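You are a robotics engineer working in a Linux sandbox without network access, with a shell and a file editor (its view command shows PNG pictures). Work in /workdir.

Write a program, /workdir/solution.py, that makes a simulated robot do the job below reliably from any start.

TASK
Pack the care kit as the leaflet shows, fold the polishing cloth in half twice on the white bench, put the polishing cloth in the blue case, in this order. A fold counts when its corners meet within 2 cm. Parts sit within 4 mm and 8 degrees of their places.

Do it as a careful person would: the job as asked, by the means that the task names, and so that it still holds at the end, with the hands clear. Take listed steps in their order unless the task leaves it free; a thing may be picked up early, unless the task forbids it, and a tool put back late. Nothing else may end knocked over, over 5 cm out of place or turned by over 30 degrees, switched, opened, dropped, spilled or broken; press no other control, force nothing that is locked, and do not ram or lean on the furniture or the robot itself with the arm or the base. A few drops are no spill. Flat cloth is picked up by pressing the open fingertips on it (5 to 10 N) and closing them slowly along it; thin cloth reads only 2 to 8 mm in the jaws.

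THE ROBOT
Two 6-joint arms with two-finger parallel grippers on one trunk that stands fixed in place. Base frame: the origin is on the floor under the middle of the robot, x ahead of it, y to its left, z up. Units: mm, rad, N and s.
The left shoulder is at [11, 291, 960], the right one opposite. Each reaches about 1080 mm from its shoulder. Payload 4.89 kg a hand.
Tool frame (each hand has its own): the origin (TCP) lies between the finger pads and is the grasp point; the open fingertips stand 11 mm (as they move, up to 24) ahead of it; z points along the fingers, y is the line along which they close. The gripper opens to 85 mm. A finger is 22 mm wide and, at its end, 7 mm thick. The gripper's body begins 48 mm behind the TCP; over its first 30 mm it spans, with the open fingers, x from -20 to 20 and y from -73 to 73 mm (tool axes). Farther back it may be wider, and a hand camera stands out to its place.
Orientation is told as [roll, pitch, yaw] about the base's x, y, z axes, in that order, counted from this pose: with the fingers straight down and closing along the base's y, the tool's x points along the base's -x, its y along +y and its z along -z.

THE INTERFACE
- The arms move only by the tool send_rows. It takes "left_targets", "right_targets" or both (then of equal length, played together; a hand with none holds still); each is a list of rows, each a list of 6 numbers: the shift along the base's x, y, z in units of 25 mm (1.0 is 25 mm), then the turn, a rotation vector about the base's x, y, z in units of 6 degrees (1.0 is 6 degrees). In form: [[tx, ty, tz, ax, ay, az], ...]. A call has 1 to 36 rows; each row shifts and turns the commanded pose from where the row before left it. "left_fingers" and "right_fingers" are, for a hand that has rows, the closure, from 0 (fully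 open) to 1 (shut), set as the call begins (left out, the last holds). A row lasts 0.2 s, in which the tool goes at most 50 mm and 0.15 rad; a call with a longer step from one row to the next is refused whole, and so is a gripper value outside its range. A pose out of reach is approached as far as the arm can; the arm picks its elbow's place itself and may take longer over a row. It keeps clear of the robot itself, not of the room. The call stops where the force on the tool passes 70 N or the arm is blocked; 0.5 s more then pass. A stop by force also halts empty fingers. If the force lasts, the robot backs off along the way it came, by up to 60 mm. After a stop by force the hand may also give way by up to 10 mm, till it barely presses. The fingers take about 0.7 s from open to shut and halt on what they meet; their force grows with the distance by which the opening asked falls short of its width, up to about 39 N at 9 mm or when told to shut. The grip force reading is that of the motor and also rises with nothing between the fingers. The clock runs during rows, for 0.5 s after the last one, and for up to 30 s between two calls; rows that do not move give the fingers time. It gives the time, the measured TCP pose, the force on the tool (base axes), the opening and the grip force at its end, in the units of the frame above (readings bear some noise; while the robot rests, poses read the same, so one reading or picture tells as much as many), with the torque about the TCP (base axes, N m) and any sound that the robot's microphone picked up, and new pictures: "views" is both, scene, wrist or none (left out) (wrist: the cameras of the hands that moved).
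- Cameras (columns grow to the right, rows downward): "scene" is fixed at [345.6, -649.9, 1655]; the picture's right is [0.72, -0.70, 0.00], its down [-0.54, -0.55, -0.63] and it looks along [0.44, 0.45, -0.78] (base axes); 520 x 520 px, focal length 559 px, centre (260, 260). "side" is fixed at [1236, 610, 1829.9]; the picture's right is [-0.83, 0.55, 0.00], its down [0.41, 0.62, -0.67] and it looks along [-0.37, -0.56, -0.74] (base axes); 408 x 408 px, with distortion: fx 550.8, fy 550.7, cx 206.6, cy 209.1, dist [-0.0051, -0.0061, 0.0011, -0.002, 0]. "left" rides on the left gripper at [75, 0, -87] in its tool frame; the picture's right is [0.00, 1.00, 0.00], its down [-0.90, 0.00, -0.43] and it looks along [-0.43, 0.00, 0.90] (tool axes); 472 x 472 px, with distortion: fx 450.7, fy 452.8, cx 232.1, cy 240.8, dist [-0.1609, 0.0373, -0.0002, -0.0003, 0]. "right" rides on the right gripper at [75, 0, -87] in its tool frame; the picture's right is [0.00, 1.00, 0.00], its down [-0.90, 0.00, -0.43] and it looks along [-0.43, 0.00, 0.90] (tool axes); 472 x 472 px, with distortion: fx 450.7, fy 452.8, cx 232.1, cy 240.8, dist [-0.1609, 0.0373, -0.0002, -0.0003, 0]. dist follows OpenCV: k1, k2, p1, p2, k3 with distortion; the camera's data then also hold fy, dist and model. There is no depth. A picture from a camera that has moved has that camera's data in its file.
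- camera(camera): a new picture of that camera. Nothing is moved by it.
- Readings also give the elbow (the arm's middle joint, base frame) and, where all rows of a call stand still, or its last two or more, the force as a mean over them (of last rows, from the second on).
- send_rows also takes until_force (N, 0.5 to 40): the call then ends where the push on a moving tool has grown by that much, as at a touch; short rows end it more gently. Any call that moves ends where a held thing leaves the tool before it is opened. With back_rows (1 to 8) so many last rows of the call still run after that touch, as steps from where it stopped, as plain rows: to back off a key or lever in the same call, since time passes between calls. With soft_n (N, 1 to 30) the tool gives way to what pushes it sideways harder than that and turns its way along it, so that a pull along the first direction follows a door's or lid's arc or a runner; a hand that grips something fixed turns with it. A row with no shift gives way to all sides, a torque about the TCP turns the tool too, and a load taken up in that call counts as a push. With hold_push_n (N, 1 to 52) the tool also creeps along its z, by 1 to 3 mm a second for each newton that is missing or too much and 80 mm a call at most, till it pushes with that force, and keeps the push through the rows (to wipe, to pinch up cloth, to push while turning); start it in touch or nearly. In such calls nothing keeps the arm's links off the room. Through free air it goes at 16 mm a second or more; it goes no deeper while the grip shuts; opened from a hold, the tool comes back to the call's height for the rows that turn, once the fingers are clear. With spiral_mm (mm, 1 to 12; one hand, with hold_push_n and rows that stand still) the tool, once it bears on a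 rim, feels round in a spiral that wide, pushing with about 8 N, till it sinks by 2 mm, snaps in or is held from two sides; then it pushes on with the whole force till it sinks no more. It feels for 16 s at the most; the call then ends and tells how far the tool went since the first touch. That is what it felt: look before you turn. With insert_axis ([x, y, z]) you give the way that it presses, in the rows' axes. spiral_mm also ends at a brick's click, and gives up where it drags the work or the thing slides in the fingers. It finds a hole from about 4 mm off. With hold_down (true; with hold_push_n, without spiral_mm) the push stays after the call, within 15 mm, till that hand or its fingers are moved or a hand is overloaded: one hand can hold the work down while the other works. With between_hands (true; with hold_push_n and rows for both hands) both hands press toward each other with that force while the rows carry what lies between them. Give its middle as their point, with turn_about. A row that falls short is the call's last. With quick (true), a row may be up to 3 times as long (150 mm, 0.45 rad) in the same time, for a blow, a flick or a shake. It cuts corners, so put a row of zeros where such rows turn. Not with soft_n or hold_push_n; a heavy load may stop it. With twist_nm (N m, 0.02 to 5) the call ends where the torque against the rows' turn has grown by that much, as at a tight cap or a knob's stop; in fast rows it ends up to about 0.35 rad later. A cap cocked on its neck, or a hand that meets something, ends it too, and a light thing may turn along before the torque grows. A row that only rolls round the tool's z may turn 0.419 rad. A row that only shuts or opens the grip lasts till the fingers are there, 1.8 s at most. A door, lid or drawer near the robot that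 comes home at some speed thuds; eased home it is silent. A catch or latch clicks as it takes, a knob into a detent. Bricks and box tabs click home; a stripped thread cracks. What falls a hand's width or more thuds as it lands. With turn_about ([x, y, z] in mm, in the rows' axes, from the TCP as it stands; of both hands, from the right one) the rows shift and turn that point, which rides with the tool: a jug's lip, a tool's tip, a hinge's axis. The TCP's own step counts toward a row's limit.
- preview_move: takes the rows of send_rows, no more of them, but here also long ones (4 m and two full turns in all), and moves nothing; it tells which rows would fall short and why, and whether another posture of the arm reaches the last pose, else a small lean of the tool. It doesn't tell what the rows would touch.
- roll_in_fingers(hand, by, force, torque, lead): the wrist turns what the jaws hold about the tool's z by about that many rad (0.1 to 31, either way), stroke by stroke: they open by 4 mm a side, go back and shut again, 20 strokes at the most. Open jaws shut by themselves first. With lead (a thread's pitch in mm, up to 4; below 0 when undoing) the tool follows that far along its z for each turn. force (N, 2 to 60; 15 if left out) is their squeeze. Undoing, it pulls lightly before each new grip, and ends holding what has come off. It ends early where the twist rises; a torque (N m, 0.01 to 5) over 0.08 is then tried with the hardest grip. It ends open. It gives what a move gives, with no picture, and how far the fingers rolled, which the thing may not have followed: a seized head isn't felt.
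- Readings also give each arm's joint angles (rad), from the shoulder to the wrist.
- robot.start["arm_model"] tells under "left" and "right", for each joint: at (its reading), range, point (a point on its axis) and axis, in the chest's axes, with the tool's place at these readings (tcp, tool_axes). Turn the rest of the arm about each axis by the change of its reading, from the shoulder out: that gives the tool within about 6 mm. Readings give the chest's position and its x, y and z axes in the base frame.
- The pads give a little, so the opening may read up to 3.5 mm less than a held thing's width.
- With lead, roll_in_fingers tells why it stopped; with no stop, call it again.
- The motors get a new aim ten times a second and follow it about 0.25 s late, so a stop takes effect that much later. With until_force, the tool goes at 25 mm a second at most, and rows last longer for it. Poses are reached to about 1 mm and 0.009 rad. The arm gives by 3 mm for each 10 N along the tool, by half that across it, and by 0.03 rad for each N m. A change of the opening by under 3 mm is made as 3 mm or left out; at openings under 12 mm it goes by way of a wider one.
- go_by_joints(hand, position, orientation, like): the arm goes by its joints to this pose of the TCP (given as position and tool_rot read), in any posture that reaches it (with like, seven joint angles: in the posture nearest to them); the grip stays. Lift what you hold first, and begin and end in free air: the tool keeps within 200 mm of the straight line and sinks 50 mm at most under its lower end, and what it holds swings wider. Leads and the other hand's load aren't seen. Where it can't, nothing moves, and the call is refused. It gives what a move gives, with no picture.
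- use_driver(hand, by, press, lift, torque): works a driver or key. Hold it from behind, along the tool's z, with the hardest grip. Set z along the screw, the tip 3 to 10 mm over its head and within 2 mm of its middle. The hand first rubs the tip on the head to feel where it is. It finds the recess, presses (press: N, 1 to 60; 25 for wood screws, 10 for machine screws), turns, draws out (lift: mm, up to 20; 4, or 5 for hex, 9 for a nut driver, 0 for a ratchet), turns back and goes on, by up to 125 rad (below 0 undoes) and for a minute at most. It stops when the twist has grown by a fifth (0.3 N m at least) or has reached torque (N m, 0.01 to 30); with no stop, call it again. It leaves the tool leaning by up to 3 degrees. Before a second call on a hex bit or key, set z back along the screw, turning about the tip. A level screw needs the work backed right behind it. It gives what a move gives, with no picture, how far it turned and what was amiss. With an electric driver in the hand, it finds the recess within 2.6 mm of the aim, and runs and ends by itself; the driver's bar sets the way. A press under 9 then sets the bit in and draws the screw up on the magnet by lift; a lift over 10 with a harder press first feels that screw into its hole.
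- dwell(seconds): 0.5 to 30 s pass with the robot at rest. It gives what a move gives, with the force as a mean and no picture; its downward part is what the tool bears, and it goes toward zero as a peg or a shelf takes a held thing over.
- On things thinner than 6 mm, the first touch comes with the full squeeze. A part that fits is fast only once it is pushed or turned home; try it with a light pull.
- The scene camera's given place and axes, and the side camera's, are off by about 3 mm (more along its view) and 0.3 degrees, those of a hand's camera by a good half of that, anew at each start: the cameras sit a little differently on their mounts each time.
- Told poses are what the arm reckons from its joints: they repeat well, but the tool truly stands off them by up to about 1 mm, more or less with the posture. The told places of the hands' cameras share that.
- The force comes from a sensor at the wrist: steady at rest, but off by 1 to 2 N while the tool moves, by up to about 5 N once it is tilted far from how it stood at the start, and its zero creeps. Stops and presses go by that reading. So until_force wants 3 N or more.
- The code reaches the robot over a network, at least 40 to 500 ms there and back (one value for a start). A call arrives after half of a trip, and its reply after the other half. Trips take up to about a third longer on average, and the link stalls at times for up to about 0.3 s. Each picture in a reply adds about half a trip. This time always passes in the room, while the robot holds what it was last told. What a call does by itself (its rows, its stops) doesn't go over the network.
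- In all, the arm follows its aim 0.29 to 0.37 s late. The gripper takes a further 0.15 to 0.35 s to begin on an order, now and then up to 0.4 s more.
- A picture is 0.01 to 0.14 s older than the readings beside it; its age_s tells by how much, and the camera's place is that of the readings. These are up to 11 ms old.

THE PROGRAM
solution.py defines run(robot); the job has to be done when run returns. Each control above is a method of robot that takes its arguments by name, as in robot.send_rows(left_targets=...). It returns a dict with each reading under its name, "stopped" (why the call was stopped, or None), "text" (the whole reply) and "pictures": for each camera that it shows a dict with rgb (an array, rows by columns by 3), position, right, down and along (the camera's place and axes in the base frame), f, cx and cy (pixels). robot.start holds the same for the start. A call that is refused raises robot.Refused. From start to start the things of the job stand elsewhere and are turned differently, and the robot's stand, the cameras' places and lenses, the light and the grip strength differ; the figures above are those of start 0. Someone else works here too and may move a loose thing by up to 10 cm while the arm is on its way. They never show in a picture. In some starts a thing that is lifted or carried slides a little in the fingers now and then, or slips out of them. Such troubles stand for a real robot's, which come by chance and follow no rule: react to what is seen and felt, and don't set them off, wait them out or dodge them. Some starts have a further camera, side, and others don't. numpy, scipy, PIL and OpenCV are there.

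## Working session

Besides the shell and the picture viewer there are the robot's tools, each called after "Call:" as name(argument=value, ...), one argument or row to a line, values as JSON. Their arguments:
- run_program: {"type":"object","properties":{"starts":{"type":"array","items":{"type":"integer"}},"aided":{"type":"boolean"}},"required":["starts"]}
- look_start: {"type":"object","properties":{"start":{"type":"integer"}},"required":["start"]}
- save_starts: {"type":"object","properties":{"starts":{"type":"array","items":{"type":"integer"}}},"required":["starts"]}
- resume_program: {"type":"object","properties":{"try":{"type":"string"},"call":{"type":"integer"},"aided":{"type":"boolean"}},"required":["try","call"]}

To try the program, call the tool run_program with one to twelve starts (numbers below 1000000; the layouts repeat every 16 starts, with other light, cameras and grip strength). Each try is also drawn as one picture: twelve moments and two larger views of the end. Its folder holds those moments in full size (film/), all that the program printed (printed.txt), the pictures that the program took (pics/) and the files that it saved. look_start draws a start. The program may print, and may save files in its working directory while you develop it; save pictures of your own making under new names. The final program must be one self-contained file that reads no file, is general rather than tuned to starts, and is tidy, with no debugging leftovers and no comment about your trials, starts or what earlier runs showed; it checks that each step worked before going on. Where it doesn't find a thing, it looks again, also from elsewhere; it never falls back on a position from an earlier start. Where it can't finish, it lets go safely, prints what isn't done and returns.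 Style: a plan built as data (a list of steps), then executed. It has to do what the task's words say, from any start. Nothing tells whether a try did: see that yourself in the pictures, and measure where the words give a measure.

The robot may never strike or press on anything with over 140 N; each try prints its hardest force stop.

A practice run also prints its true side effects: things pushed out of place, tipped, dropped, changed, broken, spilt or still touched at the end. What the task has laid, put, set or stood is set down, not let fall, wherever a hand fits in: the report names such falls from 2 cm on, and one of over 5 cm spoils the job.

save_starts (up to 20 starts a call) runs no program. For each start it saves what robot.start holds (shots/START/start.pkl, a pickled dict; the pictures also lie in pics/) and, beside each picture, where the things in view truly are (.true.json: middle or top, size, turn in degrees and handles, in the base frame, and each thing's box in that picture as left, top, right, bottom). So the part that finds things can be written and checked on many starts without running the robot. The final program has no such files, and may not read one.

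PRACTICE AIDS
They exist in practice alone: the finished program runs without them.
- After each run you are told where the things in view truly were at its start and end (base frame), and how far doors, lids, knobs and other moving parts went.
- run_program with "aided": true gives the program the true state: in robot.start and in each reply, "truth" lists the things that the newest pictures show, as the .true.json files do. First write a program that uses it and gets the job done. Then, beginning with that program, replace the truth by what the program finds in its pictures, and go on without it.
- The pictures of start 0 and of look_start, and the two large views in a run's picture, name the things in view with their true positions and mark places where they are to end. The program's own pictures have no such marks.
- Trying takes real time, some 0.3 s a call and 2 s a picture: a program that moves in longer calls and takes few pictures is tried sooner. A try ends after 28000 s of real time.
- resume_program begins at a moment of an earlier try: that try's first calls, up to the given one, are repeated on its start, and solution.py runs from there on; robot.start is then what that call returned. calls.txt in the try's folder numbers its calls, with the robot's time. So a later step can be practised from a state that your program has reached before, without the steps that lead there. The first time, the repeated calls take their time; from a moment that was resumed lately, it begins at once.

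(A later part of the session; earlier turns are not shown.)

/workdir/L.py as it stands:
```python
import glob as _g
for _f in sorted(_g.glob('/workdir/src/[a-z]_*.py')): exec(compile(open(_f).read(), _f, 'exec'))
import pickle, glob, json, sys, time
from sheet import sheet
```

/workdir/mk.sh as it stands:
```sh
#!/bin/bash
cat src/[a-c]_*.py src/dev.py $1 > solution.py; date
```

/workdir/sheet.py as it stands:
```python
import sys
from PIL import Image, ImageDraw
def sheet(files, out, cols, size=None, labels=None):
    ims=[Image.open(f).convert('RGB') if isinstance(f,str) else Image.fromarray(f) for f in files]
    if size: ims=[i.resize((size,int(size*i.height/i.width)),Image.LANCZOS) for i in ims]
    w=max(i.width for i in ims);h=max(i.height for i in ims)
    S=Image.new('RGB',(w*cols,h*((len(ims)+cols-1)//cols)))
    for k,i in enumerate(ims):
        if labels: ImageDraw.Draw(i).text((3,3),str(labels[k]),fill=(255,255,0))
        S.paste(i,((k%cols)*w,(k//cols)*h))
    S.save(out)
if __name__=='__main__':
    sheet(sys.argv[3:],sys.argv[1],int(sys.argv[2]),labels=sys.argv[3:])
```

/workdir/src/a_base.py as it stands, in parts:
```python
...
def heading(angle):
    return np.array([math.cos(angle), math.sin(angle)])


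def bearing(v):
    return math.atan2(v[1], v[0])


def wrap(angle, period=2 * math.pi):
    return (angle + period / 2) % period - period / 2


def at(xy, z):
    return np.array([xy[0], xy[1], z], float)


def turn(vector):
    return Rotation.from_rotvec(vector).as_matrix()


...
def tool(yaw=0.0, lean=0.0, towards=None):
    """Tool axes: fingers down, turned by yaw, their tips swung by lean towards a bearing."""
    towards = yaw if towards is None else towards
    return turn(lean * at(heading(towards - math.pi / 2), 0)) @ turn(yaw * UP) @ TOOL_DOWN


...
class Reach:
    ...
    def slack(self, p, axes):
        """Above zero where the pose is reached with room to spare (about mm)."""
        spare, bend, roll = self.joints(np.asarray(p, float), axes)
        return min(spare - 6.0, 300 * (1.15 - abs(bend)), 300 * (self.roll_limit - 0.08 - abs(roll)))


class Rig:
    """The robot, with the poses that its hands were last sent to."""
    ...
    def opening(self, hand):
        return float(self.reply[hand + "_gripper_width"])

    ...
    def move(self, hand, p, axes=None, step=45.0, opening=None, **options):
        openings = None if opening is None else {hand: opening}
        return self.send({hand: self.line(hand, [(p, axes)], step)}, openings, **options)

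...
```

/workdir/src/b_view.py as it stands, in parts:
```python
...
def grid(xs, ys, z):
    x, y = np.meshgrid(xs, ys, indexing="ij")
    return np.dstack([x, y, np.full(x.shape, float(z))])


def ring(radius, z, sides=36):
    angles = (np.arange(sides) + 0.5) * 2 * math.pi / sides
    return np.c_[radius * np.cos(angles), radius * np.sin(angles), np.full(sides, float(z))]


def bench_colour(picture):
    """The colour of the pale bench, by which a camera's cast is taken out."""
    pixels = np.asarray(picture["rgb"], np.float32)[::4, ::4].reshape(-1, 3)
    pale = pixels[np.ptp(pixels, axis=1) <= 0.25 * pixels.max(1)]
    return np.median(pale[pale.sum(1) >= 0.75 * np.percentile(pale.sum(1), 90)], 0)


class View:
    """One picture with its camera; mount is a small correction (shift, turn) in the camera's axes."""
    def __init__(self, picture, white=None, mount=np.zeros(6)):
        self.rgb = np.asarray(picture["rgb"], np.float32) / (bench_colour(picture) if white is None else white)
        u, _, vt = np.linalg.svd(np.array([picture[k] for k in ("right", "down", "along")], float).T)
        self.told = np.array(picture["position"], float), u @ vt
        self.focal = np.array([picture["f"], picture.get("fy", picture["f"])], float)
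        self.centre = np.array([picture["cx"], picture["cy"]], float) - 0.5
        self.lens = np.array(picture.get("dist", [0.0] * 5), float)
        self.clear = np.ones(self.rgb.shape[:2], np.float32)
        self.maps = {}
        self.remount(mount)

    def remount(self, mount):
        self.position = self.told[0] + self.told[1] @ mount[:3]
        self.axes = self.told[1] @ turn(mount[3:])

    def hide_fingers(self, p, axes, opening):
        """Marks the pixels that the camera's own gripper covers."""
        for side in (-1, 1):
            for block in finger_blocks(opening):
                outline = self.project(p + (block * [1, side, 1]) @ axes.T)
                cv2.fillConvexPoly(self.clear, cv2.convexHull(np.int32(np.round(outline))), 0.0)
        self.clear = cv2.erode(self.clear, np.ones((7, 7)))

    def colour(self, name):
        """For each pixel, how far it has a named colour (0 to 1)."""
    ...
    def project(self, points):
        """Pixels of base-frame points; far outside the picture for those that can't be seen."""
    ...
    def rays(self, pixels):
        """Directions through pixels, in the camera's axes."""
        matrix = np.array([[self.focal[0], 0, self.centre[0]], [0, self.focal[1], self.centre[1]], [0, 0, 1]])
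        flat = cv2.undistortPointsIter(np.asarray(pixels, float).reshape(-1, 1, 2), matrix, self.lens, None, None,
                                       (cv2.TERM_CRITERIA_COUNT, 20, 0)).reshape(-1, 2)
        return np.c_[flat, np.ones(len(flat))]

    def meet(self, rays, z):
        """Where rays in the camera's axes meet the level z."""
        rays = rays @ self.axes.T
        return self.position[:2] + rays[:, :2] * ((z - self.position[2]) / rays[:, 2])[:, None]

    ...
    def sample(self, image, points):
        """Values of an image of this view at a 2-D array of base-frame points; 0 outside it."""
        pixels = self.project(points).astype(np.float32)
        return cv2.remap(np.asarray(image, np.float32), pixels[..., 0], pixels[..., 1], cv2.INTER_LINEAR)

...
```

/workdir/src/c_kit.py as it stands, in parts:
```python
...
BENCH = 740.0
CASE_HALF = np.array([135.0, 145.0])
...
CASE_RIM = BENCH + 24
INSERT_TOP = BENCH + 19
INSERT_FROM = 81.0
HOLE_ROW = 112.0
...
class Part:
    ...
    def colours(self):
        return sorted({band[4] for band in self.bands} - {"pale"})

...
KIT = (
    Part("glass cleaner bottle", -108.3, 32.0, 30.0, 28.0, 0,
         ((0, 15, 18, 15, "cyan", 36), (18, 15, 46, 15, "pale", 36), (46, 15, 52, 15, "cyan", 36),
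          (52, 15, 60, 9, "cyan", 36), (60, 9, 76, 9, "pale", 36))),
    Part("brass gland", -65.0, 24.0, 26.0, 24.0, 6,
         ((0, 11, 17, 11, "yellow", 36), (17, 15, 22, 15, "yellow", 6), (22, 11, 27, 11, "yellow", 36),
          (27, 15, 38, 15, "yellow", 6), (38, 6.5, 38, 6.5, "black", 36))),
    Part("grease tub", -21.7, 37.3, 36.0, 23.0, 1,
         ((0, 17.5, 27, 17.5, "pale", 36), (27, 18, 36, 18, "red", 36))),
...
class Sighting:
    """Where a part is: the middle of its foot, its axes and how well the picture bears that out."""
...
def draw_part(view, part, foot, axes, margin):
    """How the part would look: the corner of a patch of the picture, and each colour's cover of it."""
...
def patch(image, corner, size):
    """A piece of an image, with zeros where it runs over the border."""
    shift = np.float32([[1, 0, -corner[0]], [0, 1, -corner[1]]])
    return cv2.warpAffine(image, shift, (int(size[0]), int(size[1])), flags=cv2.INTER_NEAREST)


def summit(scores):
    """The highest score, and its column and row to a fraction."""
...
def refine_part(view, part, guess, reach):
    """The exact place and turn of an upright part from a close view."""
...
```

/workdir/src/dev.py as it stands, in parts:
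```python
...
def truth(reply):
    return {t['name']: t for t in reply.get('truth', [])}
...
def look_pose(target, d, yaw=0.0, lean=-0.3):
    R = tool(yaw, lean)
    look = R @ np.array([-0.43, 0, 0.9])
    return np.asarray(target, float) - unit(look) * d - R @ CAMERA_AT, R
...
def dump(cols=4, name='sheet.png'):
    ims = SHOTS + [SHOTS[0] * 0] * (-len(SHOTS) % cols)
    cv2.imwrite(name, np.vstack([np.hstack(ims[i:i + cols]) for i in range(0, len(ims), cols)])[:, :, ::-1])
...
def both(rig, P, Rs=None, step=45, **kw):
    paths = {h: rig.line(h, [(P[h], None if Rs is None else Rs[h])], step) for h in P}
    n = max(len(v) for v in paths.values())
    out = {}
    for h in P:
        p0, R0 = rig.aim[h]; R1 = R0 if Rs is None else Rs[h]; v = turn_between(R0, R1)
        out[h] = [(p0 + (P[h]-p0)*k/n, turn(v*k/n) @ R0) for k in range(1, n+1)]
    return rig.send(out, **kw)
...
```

View /workdir/v/a.png

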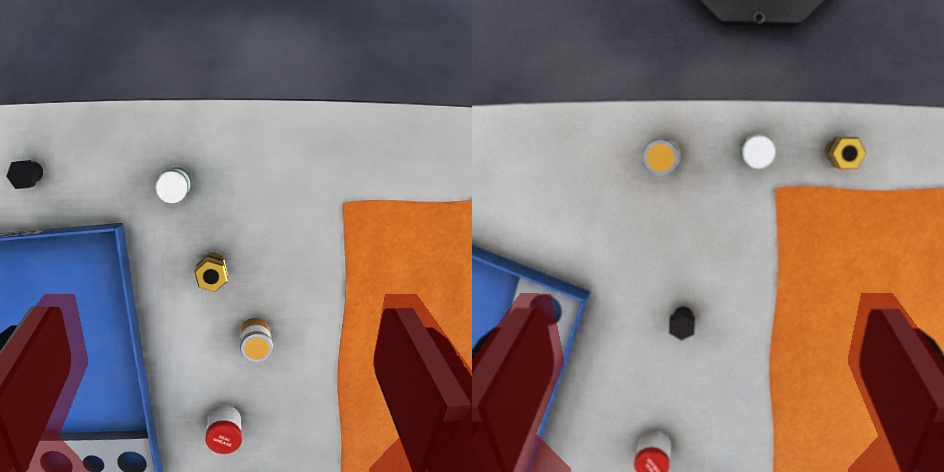

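```bash
cd /workdir && cat >> src/c_kit.py <<'E'


@dataclass
class Case:
    """The case's middle and turn. Its row of holes runs along its x, on the side of its +y."""
    xy: np.ndarray
    yaw: float

    def place(self, x, y):
        return self.xy + np.multiply.outer(x, heading(self.yaw)) + np.multiply.outer(y, heading(self.yaw + math.pi / 2))

    def local(self, xy):
        offset = np.asarray(xy)[..., :2] - self.xy
        return np.stack([offset @ heading(self.yaw), offset @ heading(self.yaw + math.pi / 2)], -1)

    def hole(self, part):
        return self.place(part.hole_x, HOLE_ROW)


def mosaic(views, name, points):
    """A colour's mean over the views that show each of the points, and whether any does."""
    total = sum(view.sample(view.colour(name) * view.clear, points) for view in views)
    count = sum(view.sample(view.clear, points) for view in views)
    return total / np.maximum(count, 1e-3), count > 0.5


def find_case(views):
    """The blue tray with the pale insert along one side; None if no picture shows it."""
    step = 3.0
    xs, ys = np.arange(200, 1300, step), np.arange(-950, 700, step)
    blue, seen = mosaic(views, "blue", grid(xs, ys, BENCH + 12))
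    evidence = np.float32((2 * blue - 1) * seen)
    offsets = grid(*[np.arange(-75, 76) * step] * 2, 0)
    best = (0.0, None)
    for yaw in np.radians(np.arange(0, 360, 3)):
        local = Case(np.zeros(2), yaw).local(offsets)
        outside = (np.abs(local) - CASE_HALF).max(-1)
        floor, near = (outside < 0) & (local[..., 1] < INSERT_FROM), outside < 20
        strip = (outside < -5) & (local[..., 1] > INSERT_FROM)
        rim = (outside > 0) & near
        pattern = floor / floor.sum() - 0.5 * strip / strip.sum() - 0.5 * rim / rim.sum()
        wall = (outside < 0) & ~floor & ~strip
        score, (column, row) = summit(cv2.matchTemplate(evidence, np.float32(pattern + 0.2 * wall / wall.sum()) / 2,
                                                        cv2.TM_CCORR))
        if score > best[0]:
            best = (score, Case(np.array([xs[0] + (row + 75) * step, ys[0] + (column + 75) * step]), yaw))
    return best[1] if best[0] > 0.45 else None


def hole_rims(view, case, parts, reach):
    """For each of these parts' holes, the rays to where the pale insert begins around it."""
    rims = []
    offsets = np.arange(-reach, reach + 0.01, 0.2)
    spokes = ring(1.0, 0, 40)
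    for part in parts:
        centre = at(case.hole(part), INSERT_TOP)
        points = centre + spokes[:, None] * (part.hole / 2 + offsets)[None, :, None]
        slope = ndimage.gaussian_filter1d(view.sample(view.rgb[..., 0], points), 2.5, axis=1, order=1) * 5
        found = []
        for spoke, line, clear in zip(spokes, slope, view.sample(view.clear, points)):
            strength, (k, _) = summit(line[None] * (clear > 0.99))
            if strength > 0.1 and 1 < k < len(line) - 2 and clear[max(int(k) - 6, 0):int(k) + 7].min() > 0.99:
                found.append(centre + spoke * (part.hole / 2 - reach + 0.2 * k))
        if len(found) >= 8:
            rims.append((part, view.rays(view.project(np.array(found)))))
    return rims


def rim_errors(view, case, rims):
    return np.concatenate([np.zeros(0)] + [np.linalg.norm(view.meet(rays, INSERT_TOP) - case.hole(part), axis=1)
                                           - part.hole / 2 for part, rays in rims])


def fit_case(view, case, parts, reaches=(9.0, 4.0, 2.0)):
    """The case's exact pose from the rims of empty holes, and how many whole rims bear it out."""
    pivot = np.mean([part.hole_x for part in parts]), HOLE_ROW

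    def moved(change):
        turned = Case(np.zeros(2), case.yaw + change[2] / 100)
        return Case(case.place(*pivot) + change[:2] - turned.place(*pivot), turned.yaw)

    for reach in reaches:
        rims = hole_rims(view, case, parts, reach)
        if not rims:
            return case, 0.0
        case = moved(least_squares(lambda c: np.r_[rim_errors(view, moved(c), rims), 0.3 * c[2]], np.zeros(3),
                                   loss="cauchy", f_scale=reach / 5).x)
    return case, float((np.abs(rim_errors(view, case, rims)) < 0.7).sum() / 40)


def calibrate_mount(views, case):
    """How the hand camera really sits: the mount with which all views agree on the holes."""
    fits = [(view, *fit_case(view, case, KIT)) for view in views]
    sights = [(view, hole_rims(view, seen, KIT, 2.0)) for view, seen, support in fits if support > 1.5]
    if len(sights) < 3:
        return None

    def errors(values):
        pose = Case(case.xy + values[6:8], case.yaw + values[8] / 100)
        for view, _ in sights:
            view.remount(values[:6] * [1, 1, 1, 0.002, 0.002, 0.002])
        return np.concatenate([rim_errors(view, pose, rims) for view, rims in sights] + [values[:6] * 1.0])

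    values = least_squares(errors, np.zeros(9), loss="soft_l1", f_scale=1.0).x
    return values[:6] * [1, 1, 1, 0.002, 0.002, 0.002], Case(case.xy + values[6:8], case.yaw + values[8] / 100)
E
cat > e11.py <<'E'
def run(robot):
    rig = Rig(robot); T = truth(robot.start); out = []; h = 'right'
    def shot(tag):
        r = robot.camera(camera=h); T.update(truth(r)); out.append((tag, r['pictures'][h], rig.pose(h), rig.opening(h)))
    both(rig, {'left': np.array([400, 450, 1050]), h: np.array([400, -420, 1100])}, {'left': tool(0), h: tool(0, 0.12)})
    shot('survey')
    rig.move(h, [380, -150, 1100], tool(0, 0.12)); shot('survey')
    rig.move(h, [640, -120, 1100], tool(0, 0.05)); shot('survey')
    rig.move(h, [660, -400, 1100], tool(0, 0.0)); shot('survey')
    c = T['care case']; case = Case(np.array(c['centre'][:2]), np.radians(c['yaw']))
    m = case.place(0, HOLE_ROW); rad = bearing(m - rig.reach[h].base[:2])
    for yaw, d, lean in [(-1.5, 300, -0.1), (-1.5, 190, 0), (0, 190, 0), (0, 300, -0.1), (1.5, 300, -0.1), (1.5, 190, 0)]:
        p, R = look_pose(at(m, INSERT_TOP), d, rad + yaw, lean)
        if rig.reach[h].slack(p, R) > 0:
            rig.move(h, p, R); shot('holes')
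    for part in KIT:
        xy = np.array(T[part.name]['centre'][:2]); rad = bearing(xy - rig.reach[h].base[:2])
        for lean in (0, 0.15, 0.3, 0.45):
            R = tool(rad, lean); p = at(xy, BENCH + part.height + 12) - 24 * R[:, 2]
            if rig.reach[h].slack(p + [0, 0, 50], R) > 0: break
        rig.move(h, at(rig.aim[h][0], 870)); rig.move(h, at(p, 870), R, opening=part.width + 20)
        rig.move(h, p + [0, 0, 20]); shot(part.name)
        rig.move(h, p - [0, 0, 22]); shot(part.name)
    rig.move(h, at(rig.aim[h][0], 900))
    pickle.dump((out, T), open('data.pkl', 'wb'))
E
./mk.sh e11.py
```

```text
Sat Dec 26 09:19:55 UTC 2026
```

Call:
run_program(
  starts=[16,17,19,21,23,26],
  aided=true,
)

```text
start 16: the program ran to its end; ended at 58 s after 57 calls; force stops 0; side effects: none; picture: runs/013_start16/film.png
truly, at the start (base frame, mm): care case middle [815.0, -401.0, 752.0], turned -85.0 degrees; glass cleaner bottle middle [970.0, -164.0, 778.0], turned -120.0 degrees; brass gland middle [699.0, -196.0, 759.0], turned -137.0 degrees; grease tub middle [870.0, -186.0, 758.0], turned 66.0 degrees; stopping plug middle [612.0, -363.0, 754.0], turned 4.0 degrees; drying capsule middle [622.0, -228.0, 761.0], turned 98.0 degrees; touch-up paint pot middle [768.0, -155.0, 758.0], turned 46.0 degrees; polishing cloth middle [798.0, 104.0, 741.0], its own corners [[606.0, 265.0, 741.0], [640.0, -77.0, 741.0], [980.0, -50.0, 741.0], [947.0, 291.0, 741.0]], 100% lying open; white bench top [907.0, -50.0, 740.0], turned -90.0 degrees; blue case top [784.0, -404.0, 744.0], turned -85.0 degrees
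truly, at the end (base frame, mm): care case middle [815.0, -401.0, 752.0], turned -85.0 degrees; glass cleaner bottle middle [970.0, -164.0, 778.0], turned -120.0 degrees; brass gland middle [699.0, -196.0, 759.0], turned -137.0 degrees; grease tub middle [870.0, -186.0, 758.0], turned 66.0 degrees; stopping plug middle [612.0, -363.0, 754.0], turned 4.0 degrees; drying capsule middle [622.0, -228.0, 761.0], turned 98.0 degrees; touch-up paint pot middle [768.0, -155.0, 758.0], turned 46.0 degrees; polishing cloth middle [798.0, 104.0, 741.0], its own corners [[606.0, 265.0, 741.0], [640.0, -77.0, 741.0], [980.0, -50.0, 741.0], [947.0, 291.0, 741.0]], 100% lying open; white bench top [907.0, -50.0, 740.0], turned -90.0 degrees; blue case top [784.0, -404.0, 744.0], turned -85.0 degrees; leaflet middle [1125.0, -67.0, 873.0], turned -93.0 degrees

start 17: the program ran to its end; ended at 78 s after 57 calls; force stops 0; side effects: none; picture: runs/013_start17/film.png
truly, at the start (base frame, mm): care case middle [697.0, -425.0, 752.0], turned -22.0 degrees; glass cleaner bottle middle [867.0, -116.0, 778.0], turned -82.0 degrees; brass gland middle [492.0, -12.0, 759.0], turned 122.0 degrees; grease tub middle [801.0, -184.0, 758.0], turned -148.0 degrees; stopping plug middle [649.0, -151.0, 754.0], turned -33.0 degrees; drying capsule middle [492.0, -87.0, 761.0], turned 12.0 degrees; touch-up paint pot middle [497.0, -166.0, 758.0], turned 34.0 degrees; polishing cloth middle [690.0, 109.0, 741.0], its own corners [[504.0, 276.0, 741.0], [526.0, -67.0, 741.0], [867.0, -51.0, 741.0], [845.0, 291.0, 741.0]], 100% lying open; white bench top [807.0, 0.0, 740.0], turned -90.0 degrees; blue case top [685.0, -453.0, 744.0], turned -22.0 degrees
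truly, at the end (base frame, mm): care case middle [697.0, -425.0, 752.0], turned -22.0 degrees; glass cleaner bottle middle [867.0, -116.0, 778.0], turned -82.0 degrees; brass gland middle [492.0, -12.0, 759.0], turned 122.0 degrees; grease tub middle [801.0, -184.0, 758.0], turned -148.0 degrees; stopping plug middle [649.0, -151.0, 754.0], turned -33.0 degrees; drying capsule middle [492.0, -87.0, 761.0], turned 12.0 degrees; touch-up paint pot middle [497.0, -166.0, 758.0], turned 34.0 degrees; polishing cloth middle [690.0, 109.0, 741.0], its own corners [[504.0, 276.0, 741.0], [526.0, -67.0, 741.0], [867.0, -51.0, 741.0], [845.0, 291.0, 741.0]], 100% lying open; white bench top [807.0, 0.0, 740.0], turned -90.0 degrees; blue case top [685.0, -453.0, 744.0], turned -22.0 degrees

start 19: the program ran to its end; ended at 49 s after 57 calls; force stops 0; side effects: none; picture: runs/013_start19/film.png
truly, at the start (base frame, mm): care case middle [621.0, -248.0, 752.0], turned -96.0 degrees; glass cleaner bottle middle [788.0, -36.0, 778.0], turned -177.0 degrees; brass gland middle [409.0, -29.0, 759.0], turned 172.0 degrees; grease tub middle [500.0, -20.0, 758.0], turned -145.0 degrees; stopping plug middle [607.0, -19.0, 754.0], turned -3.0 degrees; drying capsule middle [714.0, 9.0, 761.0], turned 92.0 degrees; touch-up paint pot middle [683.0, -54.0, 758.0], turned -74.0 degrees; polishing cloth middle [621.0, 279.0, 741.0], its own corners [[446.0, 458.0, 741.0], [446.0, 115.0, 741.0], [787.0, 107.0, 741.0], [788.0, 451.0, 741.0]], 100% lying open; white bench top [757.0, 100.0, 740.0], turned -90.0 degrees; blue case top [590.0, -244.0, 744.0], turned -96.0 degrees; box of glass cleaner middle [1035.0, -515.0, 785.0], turned -89.0 degrees
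truly, at the end (base frame, mm): care case middle [621.0, -248.0, 752.0], turned -96.0 degrees; glass cleaner bottle middle [788.0, -36.0, 778.0], turned -177.0 degrees; brass gland middle [409.0, -29.0, 759.0], turned 172.0 degrees; grease tub middle [500.0, -20.0, 758.0], turned -145.0 degrees; stopping plug middle [607.0, -19.0, 754.0], turned -3.0 degrees; drying capsule middle [714.0, 9.0, 761.0], turned 92.0 degrees; touch-up paint pot middle [683.0, -54.0, 758.0], turned -74.0 degrees; polishing cloth middle [621.0, 279.0, 741.0], its own corners [[446.0, 458.0, 741.0], [446.0, 115.0, 741.0], [787.0, 107.0, 741.0], [788.0, 451.0, 741.0]], 100% lying open; white bench top [757.0, 100.0, 740.0], turned -90.0 degrees; blue case top [590.0, -244.0, 744.0], turned -96.0 degrees; leaflet middle [982.0, 40.0, 873.0], turned -91.0 degrees

start 21: the program ran to its end; ended at 85 s after 57 calls; force stops 0; side effects: none; picture: runs/013_start21/film.png
truly, at the start (base frame, mm): care case middle [730.0, -358.0, 752.0], turned 28.0 degrees; glass cleaner bottle middle [884.0, -10.0, 778.0], turned -70.0 degrees; brass gland middle [593.0, -16.0, 759.0], turned 21.0 degrees; grease tub middle [903.0, -93.0, 758.0], turned 141.0 degrees; stopping plug middle [598.0, -73.0, 754.0], turned -85.0 degrees; drying capsule middle [718.0, -105.0, 761.0], turned -62.0 degrees; touch-up paint pot middle [793.0, -41.0, 758.0], turned -95.0 degrees; polishing cloth middle [728.0, 262.0, 741.0], its own corners [[524.0, 407.0, 741.0], [585.0, 69.0, 741.0], [922.0, 122.0, 741.0], [862.0, 460.0, 741.0]], 100% lying open; white bench top [857.0, 100.0, 740.0], turned -90.0 degrees; blue case top [745.0, -385.0, 744.0], turned 28.0 degrees
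truly, at the end (base frame, mm): care case middle [730.0, -358.0, 752.0], turned 28.0 degrees; glass cleaner bottle middle [884.0, -10.0, 778.0], turned -70.0 degrees; brass gland middle [593.0, -16.0, 759.0], turned 21.0 degrees; grease tub middle [817.0, -107.0, 758.0], turned 134.0 degrees; stopping plug middle [598.0, -73.0, 754.0], turned -85.0 degrees; drying capsule middle [718.0, -105.0, 761.0], turned -62.0 degrees; touch-up paint pot middle [793.0, -41.0, 758.0], turned -95.0 degrees; polishing cloth middle [728.0, 262.0, 741.0], its own corners [[524.0, 407.0, 741.0], [585.0, 69.0, 741.0], [922.0, 122.0, 741.0], [862.0, 460.0, 741.0]], 100% lying open; white bench top [857.0, 100.0, 740.0], turned -90.0 degrees; blue case top [745.0, -385.0, 744.0], turned 28.0 degrees; leaflet middle [1066.0, -35.0, 873.0], turned -84.0 degrees

start 23: the program ran to its end; ended at 56 s after 57 calls; force stops 0; side effects: none; picture: runs/013_start23/film.png
truly, at the start (base frame, mm): care case middle [656.0, -445.0, 752.0], turned 1.0 degrees; glass cleaner bottle middle [845.0, -246.0, 778.0], turned -112.0 degrees; brass gland middle [688.0, -246.0, 759.0], turned 56.0 degrees; grease tub middle [819.0, -182.0, 758.0], turned -77.0 degrees; stopping plug middle [733.0, -193.0, 754.0], turned 159.0 degrees; drying capsule middle [868.0, -390.0, 761.0], turned 100.0 degrees; touch-up paint pot middle [559.0, -234.0, 758.0], turned 43.0 degrees; polishing cloth middle [650.0, 48.0, 741.0], its own corners [[459.0, 209.0, 741.0], [491.0, -132.0, 741.0], [832.0, -107.0, 741.0], [800.0, 235.0, 741.0]], 100% lying open; white bench top [807.0, -100.0, 740.0], turned -90.0 degrees; blue case top [656.0, -476.0, 744.0], turned 1.0 degrees; leaflet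 middle [996.0, -98.0, 873.0], turned -93.0 degrees
truly, at the end (base frame, mm): care case middle [656.0, -445.0, 752.0], turned 1.0 degrees; glass cleaner bottle middle [845.0, -246.0, 778.0], turned -112.0 degrees; brass gland middle [688.0, -246.0, 759.0], turned 56.0 degrees; grease tub middle [819.0, -182.0, 758.0], turned -77.0 degrees; stopping plug middle [733.0, -193.0, 754.0], turned 159.0 degrees; drying capsule middle [868.0, -390.0, 761.0], turned 100.0 degrees; touch-up paint pot middle [559.0, -234.0, 758.0], turned 43.0 degrees; polishing cloth middle [650.0, 48.0, 741.0], its own corners [[459.0, 209.0, 741.0], [491.0, -132.0, 741.0], [832.0, -107.0, 741.0], [800.0, 235.0, 741.0]], 100% lying open; white bench top [807.0, -100.0, 740.0], turned -90.0 degrees; blue case top [656.0, -476.0, 744.0], turned 1.0 degrees

start 26: the program ran to its end; ended at 72 s after 57 calls; force stops 0; side effects: none; picture: runs/013_start26/film.png
truly, at the start (base frame, mm): care case middle [787.0, -443.0, 752.0], turned -58.0 degrees; glass cleaner bottle middle [735.0, -148.0, 778.0], turned 52.0 degrees; brass gland middle [733.0, -204.0, 759.0], turned 12.0 degrees; grease tub middle [856.0, -201.0, 758.0], turned 126.0 degrees; stopping plug middle [604.0, -200.0, 754.0], turned -104.0 degrees; drying capsule middle [579.0, -109.0, 761.0], turned 105.0 degrees; touch-up paint pot middle [790.0, -187.0, 758.0], turned 89.0 degrees; polishing cloth middle [790.0, 59.0, 741.0], its own corners [[604.0, 226.0, 741.0], [626.0, -117.0, 741.0], [967.0, -101.0, 741.0], [945.0, 242.0, 741.0]], 100% lying open; white bench top [907.0, -50.0, 740.0], turned -90.0 degrees; blue case top [760.0, -460.0, 744.0], turned -58.0 degrees
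truly, at the end (base frame, mm): care case middle [787.0, -443.0, 752.0], turned -58.0 degrees; glass cleaner bottle middle [735.0, -148.0, 778.0], turned 52.0 degrees; brass gland middle [733.0, -204.0, 759.0], turned 12.0 degrees; grease tub middle [934.0, -253.0, 758.0], turned 129.0 degrees; stopping plug middle [604.0, -200.0, 754.0], turned -104.0 degrees; drying capsule middle [579.0, -109.0, 761.0], turned 105.0 degrees; touch-up paint pot middle [790.0, -187.0, 758.0], turned 89.0 degrees; polishing cloth middle [790.0, 59.0, 741.0], its own corners [[604.0, 226.0, 741.0], [626.0, -117.0, 741.0], [967.0, -101.0, 741.0], [945.0, 242.0, 741.0]], 100% lying open; white bench top [907.0, -50.0, 740.0], turned -90.0 degrees; blue case top [760.0, -460.0, 744.0], turned -58.0 degrees; leaflet middle [1114.0, -174.0, 873.0], turned -84.0 degrees
```

```bash
cd /workdir && cat > t4.py <<'E'
from L import *
np.set_printoptions(precision=2,suppress=True,linewidth=200)
D={}
for s in (16,17,19,21,23,26):
    out,T=pickle.load(open(f'runs/013_start{s}/data.pkl','rb'))
    white=bench_colour(out[2][1]); V=[]
    for tag,pic,pose,w in out:
        v=View(pic,white); v.hide_fingers(*pose,w); v.tag=tag; v.pose=pose; v.w=w; V.append(v)
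    print(s,'white',[int(bench_colour(o[1])[1]) for o in out])
    t0=time.time(); case=find_case([v for v in V if v.tag=='survey']); print('coarse',case.xy,np.degrees(case.yaw),T['care case']['centre'],T['care case']['yaw'],time.time()-t0)
    H=[v for v in V if v.tag=='holes']
    for v in H:
        c,sup=fit_case(v,case,KIT); print('   ',c.place(0,112),round(np.degrees(c.yaw),2),sup,end=';')
    mount,case=calibrate_mount(H,case); print('\nmount',mount[:3],np.degrees(mount[3:]),case.xy,np.degrees(case.yaw))
    for v in V: v.remount(mount)
    for v in H:
        c,sup=fit_case(v,case,KIT); print('   ',c.place(0,112)-case.place(0,112),sup,end=';')
    print()
    D[s]=(V,T,case)
pickle.dump({s:[(v.position,v.axes) for v in D[s][0]] for s in D},open('/tmp/x.pkl','wb'))
# global fit of geometry
def run_all():
    sights={s:[(v,hole_rims(v,fit_case(v,D[s][2],KIT)[0],KIT,2.0)) for v in D[s][0] if v.tag=='holes'] for s in D}
    def err(x):
        e=[]
        for i,s in enumerate(D):
            m=x[14+9*i:23+9*i]; c=Case(D[s][2].xy+m[6:8],D[s][2].yaw+m[8]/100)
            for v,rims in sights[s]:
                v.remount(m[:6]*[1,1,1,.002,.002,.002])
                for part,rays in rims:
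                    k=KIT.index(part)
                    e.append(np.linalg.norm(v.meet(rays,INSERT_TOP+x[12])-c.place(part.hole_x+x[k],HOLE_ROW),axis=1)-(part.hole+x[6+k])/2)
            e.append(m[:6]*1.0)
        e.append([x[:6].sum()*10,x[13]])
        return np.concatenate(e)
    r=least_squares(err,np.zeros(14+9*len(D)),loss='soft_l1',f_scale=1); x=r.x
    print('x',x[:6]+[p.hole_x for p in KIT],'d',x[6:12]+[p.hole for p in KIT],'z',INSERT_TOP+x[12],'rms',np.std(r.fun)); print(x[14:].reshape(-1,9))
run_all()
E
python3 t4.py
```

```text
16 white [171, 185, 190, 184, 168, 155, 147, 170, 185, 152, 185, 153, 163, 151, 150, 142, 148, 163, 158, 153, 155, 155]
coarse [ 749.29 -411.09] 96.00000000000001 [815.0, -401.0, 752.0] -85.0 0.8241863250732422
    [ 637.91 -422.8 ] 96.0 0.0;    [ 637.91 -422.8 ] 96.0 0.0;    [ 637.91 -422.8 ] 96.0 0.0;    [ 637.91 -422.8 ] 96.0 0.0;    [ 637.91 -422.8 ] 96.0 0.0;    [ 637.91 -422.8 ] 96.0 0.0;Traceback (most recent call last):
  File "/workdir/t4.py", line 14, in <module>
    mount,case=calibrate_mount(H,case); print('\nmount',mount[:3],np.degrees(mount[3:]),case.xy,np.degrees(case.yaw))
    ^^^^^^^^^^
TypeError: cannot unpack non-iterable NoneType object
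```

```bash
cd /workdir && python3 - <<'E'
import re
s=open('src/c_kit.py').read()
a=s.index('def find_case'); b=s.index('def hole_rims')
s=s[:a]+'''def find_case(views):
    """The blue tray with the pale insert along one side; None if no picture shows it."""
    step, half = 3.0, 72
    xs, ys = np.arange(100, 1400, step), np.arange(-1000, 700, step)
    blue, seen = (np.float32(image) for image in mosaic(views, "blue", grid(xs, ys, BENCH + 12)))
    offsets = grid(*[np.arange(-half, half + 1) * step] * 2, 0)
    best = (0.0, None)
    for yaw in np.radians(np.arange(0, 360, 3)):
        local = Case(np.zeros(2), yaw).local(offsets)
        inside = (np.abs(local) < CASE_HALF).all(-1)
        insert = (np.abs(local) < CASE_HALF - 7).all(-1) & (local[..., 1] > INSERT_FROM)
        pattern = np.float32(inside - 0.75 * insert)
        gain = 2 * cv2.matchTemplate(blue, pattern, cv2.TM_CCORR) - cv2.matchTemplate(seen, pattern ** 2, cv2.TM_CCORR)
        score, (column, row) = summit(gain / (pattern ** 2).sum())
        if score > best[0]:
            best = (score, Case(np.array([xs[0] + (row + half) * step, ys[0] + (column + half) * step]), yaw))
    return best[1] if best[0] > 0.5 else None


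'''+s[b:]
open('src/c_kit.py','w').write(s)
E
python3 t4.py
```

```text
16 white [171, 185, 190, 184, 168, 155, 147, 170, 185, 152, 185, 153, 163, 151, 150, 142, 148, 163, 158, 153, 155, 155]
coarse [ 813.01 -405.9 ] 273.0 [815.0, -401.0, 752.0] -85.0 1.0596439838409424
    [ 924.2  -392.67] 274.71 6.0;    [ 924.19 -392.63] 274.72 4.9;    [ 927.19 -394.14] 274.67 4.875;    [ 927.58 -394.41] 274.66 6.0;    [ 929.56 -391.03] 274.7 6.0;    [ 929.57 -391.51] 274.73 4.95;
mount [2.54 0.14 0.06] [ 0.15  0.03 -0.07] [ 815.21 -401.04] 274.77482646540494
    [-0.01  0.04] 6.0;    [-0.05 -0.17] 5.0;    [-0.1  0.2] 4.875;    [ 0.01 -0.01] 6.0;    [0.03 0.08] 6.0;    [ 0.11 -0.16] 5.0;
17 white [189, 188, 191, 189, 184, 158, 148, 191, 178, 158, 171, 167, 172, 154, 165, 165, 173, 161, 173, 163, 168, 162]
coarse [ 697.33 -425.88] 339.0 [697.0, -425.0, 752.0] -22.0 0.9327387809753418
    [ 738.93 -321.02] 338.12 6.0;    [ 739.13 -321.08] 338.09 4.225;    [ 738.63 -319.47] 338.1 5.0;    [ 738.4  -319.81] 338.12 6.0;    [ 737.09 -319.96] 338.08 5.725;    [ 737.32 -320.01] 338.08 4.3;
mount [-1.06 -0.79  0.96] [-0.04  0.04 -0.05] [ 696.36 -424.55] 338.16172713643596
    [-0.03 -0.02] 6.0;    [ 0.14 -0.02] 4.525;    [-0.02  0.11] 5.525;    [-0.1  -0.14] 6.0;    [-0.12  0.1 ] 5.725;    [ 0.2  -0.04] 4.65;
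19 white [180, 157, 170, 169, 159, 139, 147, 171, 159, 144, 156, 151, 159, 140, 148, 129, 148, 132, 148, 146, 150, 126]
coarse [ 618.68 -248.28] 264.0 [621.0, -248.0, 752.0] -96.0 1.1928117275238037
    [ 731.32 -261.13] 263.71 6.0;    [ 731.15 -261.45] 263.71 5.4;    [ 732.94 -260.77] 263.7 4.7;    [ 732.71 -260.93] 263.71 5.875;    [ 732.27 -259.54] 263.66 6.0;    [ 732.15 -259.13] 263.69 5.225;
mount [ 0.76 -1.36  0.06] [-0.12 -0.01  0.03] [ 620.37 -247.96] 263.6747093854532
    [0.09 0.08] 6.0;    [-0.16  0.04] 5.425;    [0.05 0.02] 4.7;    [ 0.12 -0.08] 5.875;    [-0.01 -0.07] 6.0;    [-0.11  0.03] 5.225;
21 white [207, 218, 180, 185, 204, 164, 171, 193, 172, 169, 194, 190, 197, 175, 181, 164, 207, 174, 181, 177, 178, 193]
coarse [ 733.09 -360.56] 27.0 [730.0, -358.0, 752.0] 28.0 1.252772331237793
    [ 678.18 -258.62] 27.55 6.0;    [ 678.02 -258.53] 27.56 4.925;    [ 678.27 -258.99] 27.58 5.2;    [ 678.14 -259.4 ] 27.58 6.0;    [ 678.99 -259.14] 27.58 5.85;    [ 678.79 -259.25] 27.55 4.725;
mount [ 0.01  0.23 -0.3 ] [-0.03  0.06 -0.04] [ 730.46 -358.08] 27.623328553578144
    [ 0.12 -0.04] 6.0;    [-0.18  0.04] 4.95;    [0.09 0.19] 5.2;    [-0.07 -0.12] 6.0;    [0.05 0.04] 5.9;    [-0.04 -0.08] 4.75;
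23 white [182, 178, 199, 187, 171, 145, 151, 170, 155, 154, 170, 168, 167, 152, 169, 137, 162, 146, 159, 149, 170, 152]
coarse [ 656.62 -445.59] 3.0000000000000004 [656.0, -445.0, 752.0] 1.0 1.1071414947509766
    [ 654.17 -333.12] 1.44 6.0;    [ 653.87 -333.13] 1.42 4.9;    [ 653.11 -332.44] 1.52 5.0;    [ 653.28 -332.14] 1.49 6.0;    [ 652.12 -332.69] 1.44 6.0;    [ 652.37 -333.04] 1.45 4.9;
mount [-0.22  0.18  0.04] [ 0.09 -0.13 -0.03] [ 655.97 -445.03] 1.469647107470032
    [0.05 0.06] 6.0;    [ 0.04 -0.07] 4.9;    [-0.07 -0.06] 5.0;    [-0.03 -0.03] 6.0;    [0.01 0.13] 6.0;    [-0.01 -0.06] 4.9;
26 white [186, 191, 177, 177, 188, 173, 162, 184, 185, 147, 162, 152, 164, 156, 169, 141, 169, 153, 173, 143, 158, 158]
coarse [ 786.83 -447.18] 303.0 [787.0, -443.0, 752.0] -58.0 1.1554296016693115
    [ 880.48 -383.62] 302.42 6.0;    [ 880.61 -383.47] 302.41 5.425;    [ 881.99 -383.08] 302.45 4.525;    [ 881.82 -383.41] 302.48 6.0;    [ 882.1  -382.27] 302.46 5.6;    [ 881.73 -381.9 ] 302.47 5.6;
mount [-0.02 -0.99 -1.04] [-0.07  0.15 -0.05] [ 786.74 -442.97] 302.52350375605
    [ 0.04 -0.2 ] 6.0;    [-0.12  0.07] 5.425;    [-0.07  0.18] 4.525;    [-0.03  0.09] 6.0;    [ 0.15 -0.19] 6.0;    [-0.01  0.13] 5.65;
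x [-107.54  -64.55  -21.52   21.51   64.54  107.57] d [31.87 23.98 36.91 20.99 27.95 30.9 ] z 759.9255799195081 rms 0.1472475002732784
[[ 2.52  0.71  0.78  1.68  0.26 -0.66  0.    0.    0.  ]
 [-1.04 -0.26  1.7  -0.05  0.36 -0.71  0.07 -0.02  0.06]
 [ 0.75 -0.77  0.74 -0.66 -0.06  0.12  0.01 -0.02  0.02]
 [ 0.01  0.75  0.44  0.07  0.54 -0.32 -0.03 -0.02 -0.02]
 [-0.22  0.72  0.78  1.17 -1.16 -0.31  0.01  0.    0.01]
 [-0.01 -0.44 -0.34 -0.3   1.33 -0.18 -0.01  0.03 -0.04]]
```

```bash
cd /workdir && python3 - <<'E'
s=open('src/c_kit.py').read()
for a,b in [('-108.3','-107.5'),('-65.0','-64.5'),('-21.7, 37.3','-21.5, 37.0'),(' 21.7',' 21.5'),(' 65.0',' 64.5'),(' 108.3',' 107.5'),('BENCH + 19','BENCH + 20')]:
    assert a in s,a; s=s.replace(a,b)
open('src/c_kit.py','w').write(s)
s=open('src/b_view.py').read()
s=s.replace('''        self.rgb = np.asarray(picture["rgb"], np.float32) / (bench_colour(picture) if white is None else white)
''','''        own = bench_colour(picture)
        white = own if white is None else white * np.clip(own.sum() / white.sum(), 0.7, 1.3)
        self.rgb = np.float32(picture["rgb"] / white)
''').replace("pale = pixels[np.ptp(pixels, axis=1) <= 0.25 * pixels.max(1)]","tint = np.ptp(pixels, axis=1) / (pixels.max(1) + 1)\n    pale = pixels[tint <= max(0.25, tint.min())]")
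open('src/b_view.py','w').write(s)
E
cat > D.py <<'E'
from L import *
np.set_printoptions(precision=2,suppress=True,linewidth=200)
def load(starts=(16,17,19,21,23,26)):
    D={}
    for s in starts:
        out,T=pickle.load(open(f'runs/013_start{s}/data.pkl','rb'))
        white=bench_colour(out[2][1]); V=[]
        for tag,pic,pose,w in out:
            v=View(pic,white); v.hide_fingers(*pose,w); v.tag=tag; v.pose=pose; v.w=w; V.append(v)
        c=T['care case']; case=Case(np.array(c['centre'][:2]),np.radians(c['yaw']))
        mount,case=calibrate_mount([v for v in V if v.tag=='holes'],case)
        for v in V: v.remount(mount)
        D[s]=(V,T,case)
    return D
def overlay(v,part,f,size=300,maps=False):
    corner,covers=draw_part(v,part,f.foot,f.axes,12)
    n=max(covers[0].shape); sz=(n,n)
    im=np.clip(patch(v.rgb,corner,sz)*170,0,255)
    if maps: im=np.dstack([patch(v.colour(part.colours[-1]),corner,sz),patch(v.colour(part.colours[0]),corner,sz),1-patch(v.clear,corner,sz)])*255
    im=cv2.resize(np.uint8(im),(size,size),interpolation=cv2.INTER_CUBIC)
    for c in covers:
        c=cv2.resize(patch(c,(0,0),sz),(size,size))
        cs,_=cv2.findContours(np.uint8(c>.5),cv2.RETR_LIST,cv2.CHAIN_APPROX_NONE); cv2.drawContours(im,cs,-1,(255,0,255),1)
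    return np.ascontiguousarray(im[::-1,::-1])
E
cat > t5.py <<'E'
from D import *
D=load(); ims=[[],[],[]]
for part in KIT:
    print(part.name)
    for s,(V,T,case) in D.items():
        t=T[part.name]; res=[]
        for k,v in enumerate([v for v in V if v.tag==part.name]):
            t0=time.time(); f=refine_part(v,part,Sighting(at(t['centre'],BENCH),np.eye(3)),12)
            per=360/max(part.symmetry,1)
            res.append('%s %.2f yaw %5.1f'%(f.foot[:2]-t['centre'][:2],f.score,wrap(np.degrees(f.yaw)-t['yaw'],per) if part.symmetry else 0))
            if s==16:
                ims[k].append(overlay(v,part,f))
                if k: ims[2].append(overlay(v,part,f,maps=True))
        print('  ',s,*res,'%.2fs'%(time.time()-t0))
sheet(sum(ims,[]),'v/a.png',6)
E
python3 t5.py
```

```text
glass cleaner bottle
   16 [1.29 0.77] 0.81 yaw   0.0 [1.62 0.21] 0.75 yaw   0.0 0.04s
   17 [-0.07  0.44] 0.89 yaw   0.0 [0.53 0.44] 0.86 yaw   0.0 0.04s
   19 [0.48 0.74] 0.87 yaw   0.0 [0.14 0.76] 0.87 yaw   0.0 0.04s
   21 [1.6  0.96] 0.86 yaw   0.0 [1.64 1.04] 0.82 yaw   0.0 0.04s
   23 [0.19 0.43] 0.88 yaw   0.0 [0.47 0.43] 0.84 yaw   0.0 0.04s
   26 [1.04 0.1 ] 0.88 yaw   0.0 [1.24 0.11] 0.84 yaw   0.0 0.04s
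brass gland
   16 [0.66 0.05] 0.88 yaw  -1.8 [1.24 0.42] 0.77 yaw  -1.5 0.15s
   17 [0.57 0.66] 0.78 yaw  -1.1 [0.9  1.16] 0.80 yaw   0.2 0.14s
   19 [0.7  0.59] 0.68 yaw   0.7 [0.92 0.96] 0.69 yaw   0.5 0.15s
   21 [1.02 0.74] 0.84 yaw   0.1 [1.42 1.04] 0.76 yaw  -0.9 0.15s
   23 [0.38 1.05] 0.83 yaw   1.0 [1.   1.24] 0.78 yaw   0.5 0.15s
   26 [0.39 0.28] 0.81 yaw  -0.5 [1.06 0.44] 0.76 yaw  -1.4 0.14s
grease tub
   16 [1.22 0.55] 0.80 yaw  -3.2 [1.41 0.89] 0.76 yaw  -3.6 0.05s
   17 [0.97 0.33] 0.76 yaw  -3.0 [1.14 0.47] 0.73 yaw  -2.7 0.05s
   19 [0.72 0.13] 0.77 yaw  -3.2 [0.5  0.63] 0.70 yaw  -2.6 0.05s
   21 [ -8.67 -22.22] 0.00 yaw -44.0 [1.25 0.28] 0.72 yaw  -9.7 0.06s
   23 [0.7  0.95] 0.76 yaw  -3.4 [0.66 0.99] 0.74 yaw  -4.2 0.05s
   26 [-0.87  1.57] 0.30 yaw -139.1 [-19.6 -18.7] 0.00 yaw -131.3 0.05s
stopping plug
   16 [0.22 0.15] 0.92 yaw   0.1 [0.42 0.19] 0.94 yaw  -0.0 0.08s
   17 [0.47 0.15] 0.86 yaw   0.2 [0.96 0.29] 0.92 yaw   0.4 0.08s
   19 [ 0.23 -0.55] 0.90 yaw  -0.9 [ 0.36 -0.58] 0.89 yaw  -1.4 0.08s
   21 [ 0.64 -0.22] 0.90 yaw   0.3 [1.18 0.24] 0.92 yaw   0.1 0.08s
   23 [-0.03  0.44] 0.91 yaw  -0.8 [0.06 0.48] 0.90 yaw  -1.2 0.08s
   26 [0.47 0.49] 0.90 yaw   0.3 [0.45 0.52] 0.93 yaw   0.5 0.08s
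drying capsule
   16 [0.65 0.32] 0.68 yaw   0.0 [1.29 0.28] 0.78 yaw   0.0 0.04s
   17 [0.44 0.66] 0.44 yaw   0.0 [0.76 0.73] 0.73 yaw   0.0 0.04s
   19 [0.25 0.41] 0.48 yaw   0.0 [0.35 0.57] 0.73 yaw   0.0 0.04s
   21 [0.81 0.23] 0.54 yaw   0.0 [1.02 0.35] 0.74 yaw   0.0 0.04s
   23 [0.5  0.71] 0.62 yaw   0.0 [0.71 1.01] 0.79 yaw   0.0 0.04s
   26 [0.74 0.2 ] 0.57 yaw   0.0 [1.13 0.57] 0.79 yaw   0.0 0.04s
touch-up paint pot
   16 [0.82 0.27] 0.57 yaw   0.0 [0.93 0.25] 0.56 yaw   0.0 0.05s
   17 [0.58 0.2 ] 0.59 yaw   0.0 [1.02 0.09] 0.44 yaw   0.0 0.04s
   19 [0.78 0.48] 0.58 yaw   0.0 [1.07 0.57] 0.39 yaw   0.0 0.04s
   21 [ 1.28 -0.05] 0.47 yaw   0.0 [1.62 0.11] 0.36 yaw   0.0 0.04s
   23 [0.95 0.47] 0.69 yaw   0.0 [0.88 0.59] 0.56 yaw   0.0 0.04s
   26 [1.11 0.1 ] 0.56 yaw   0.0 [0.85 0.22] 0.43 yaw   0.0 0.04s
```

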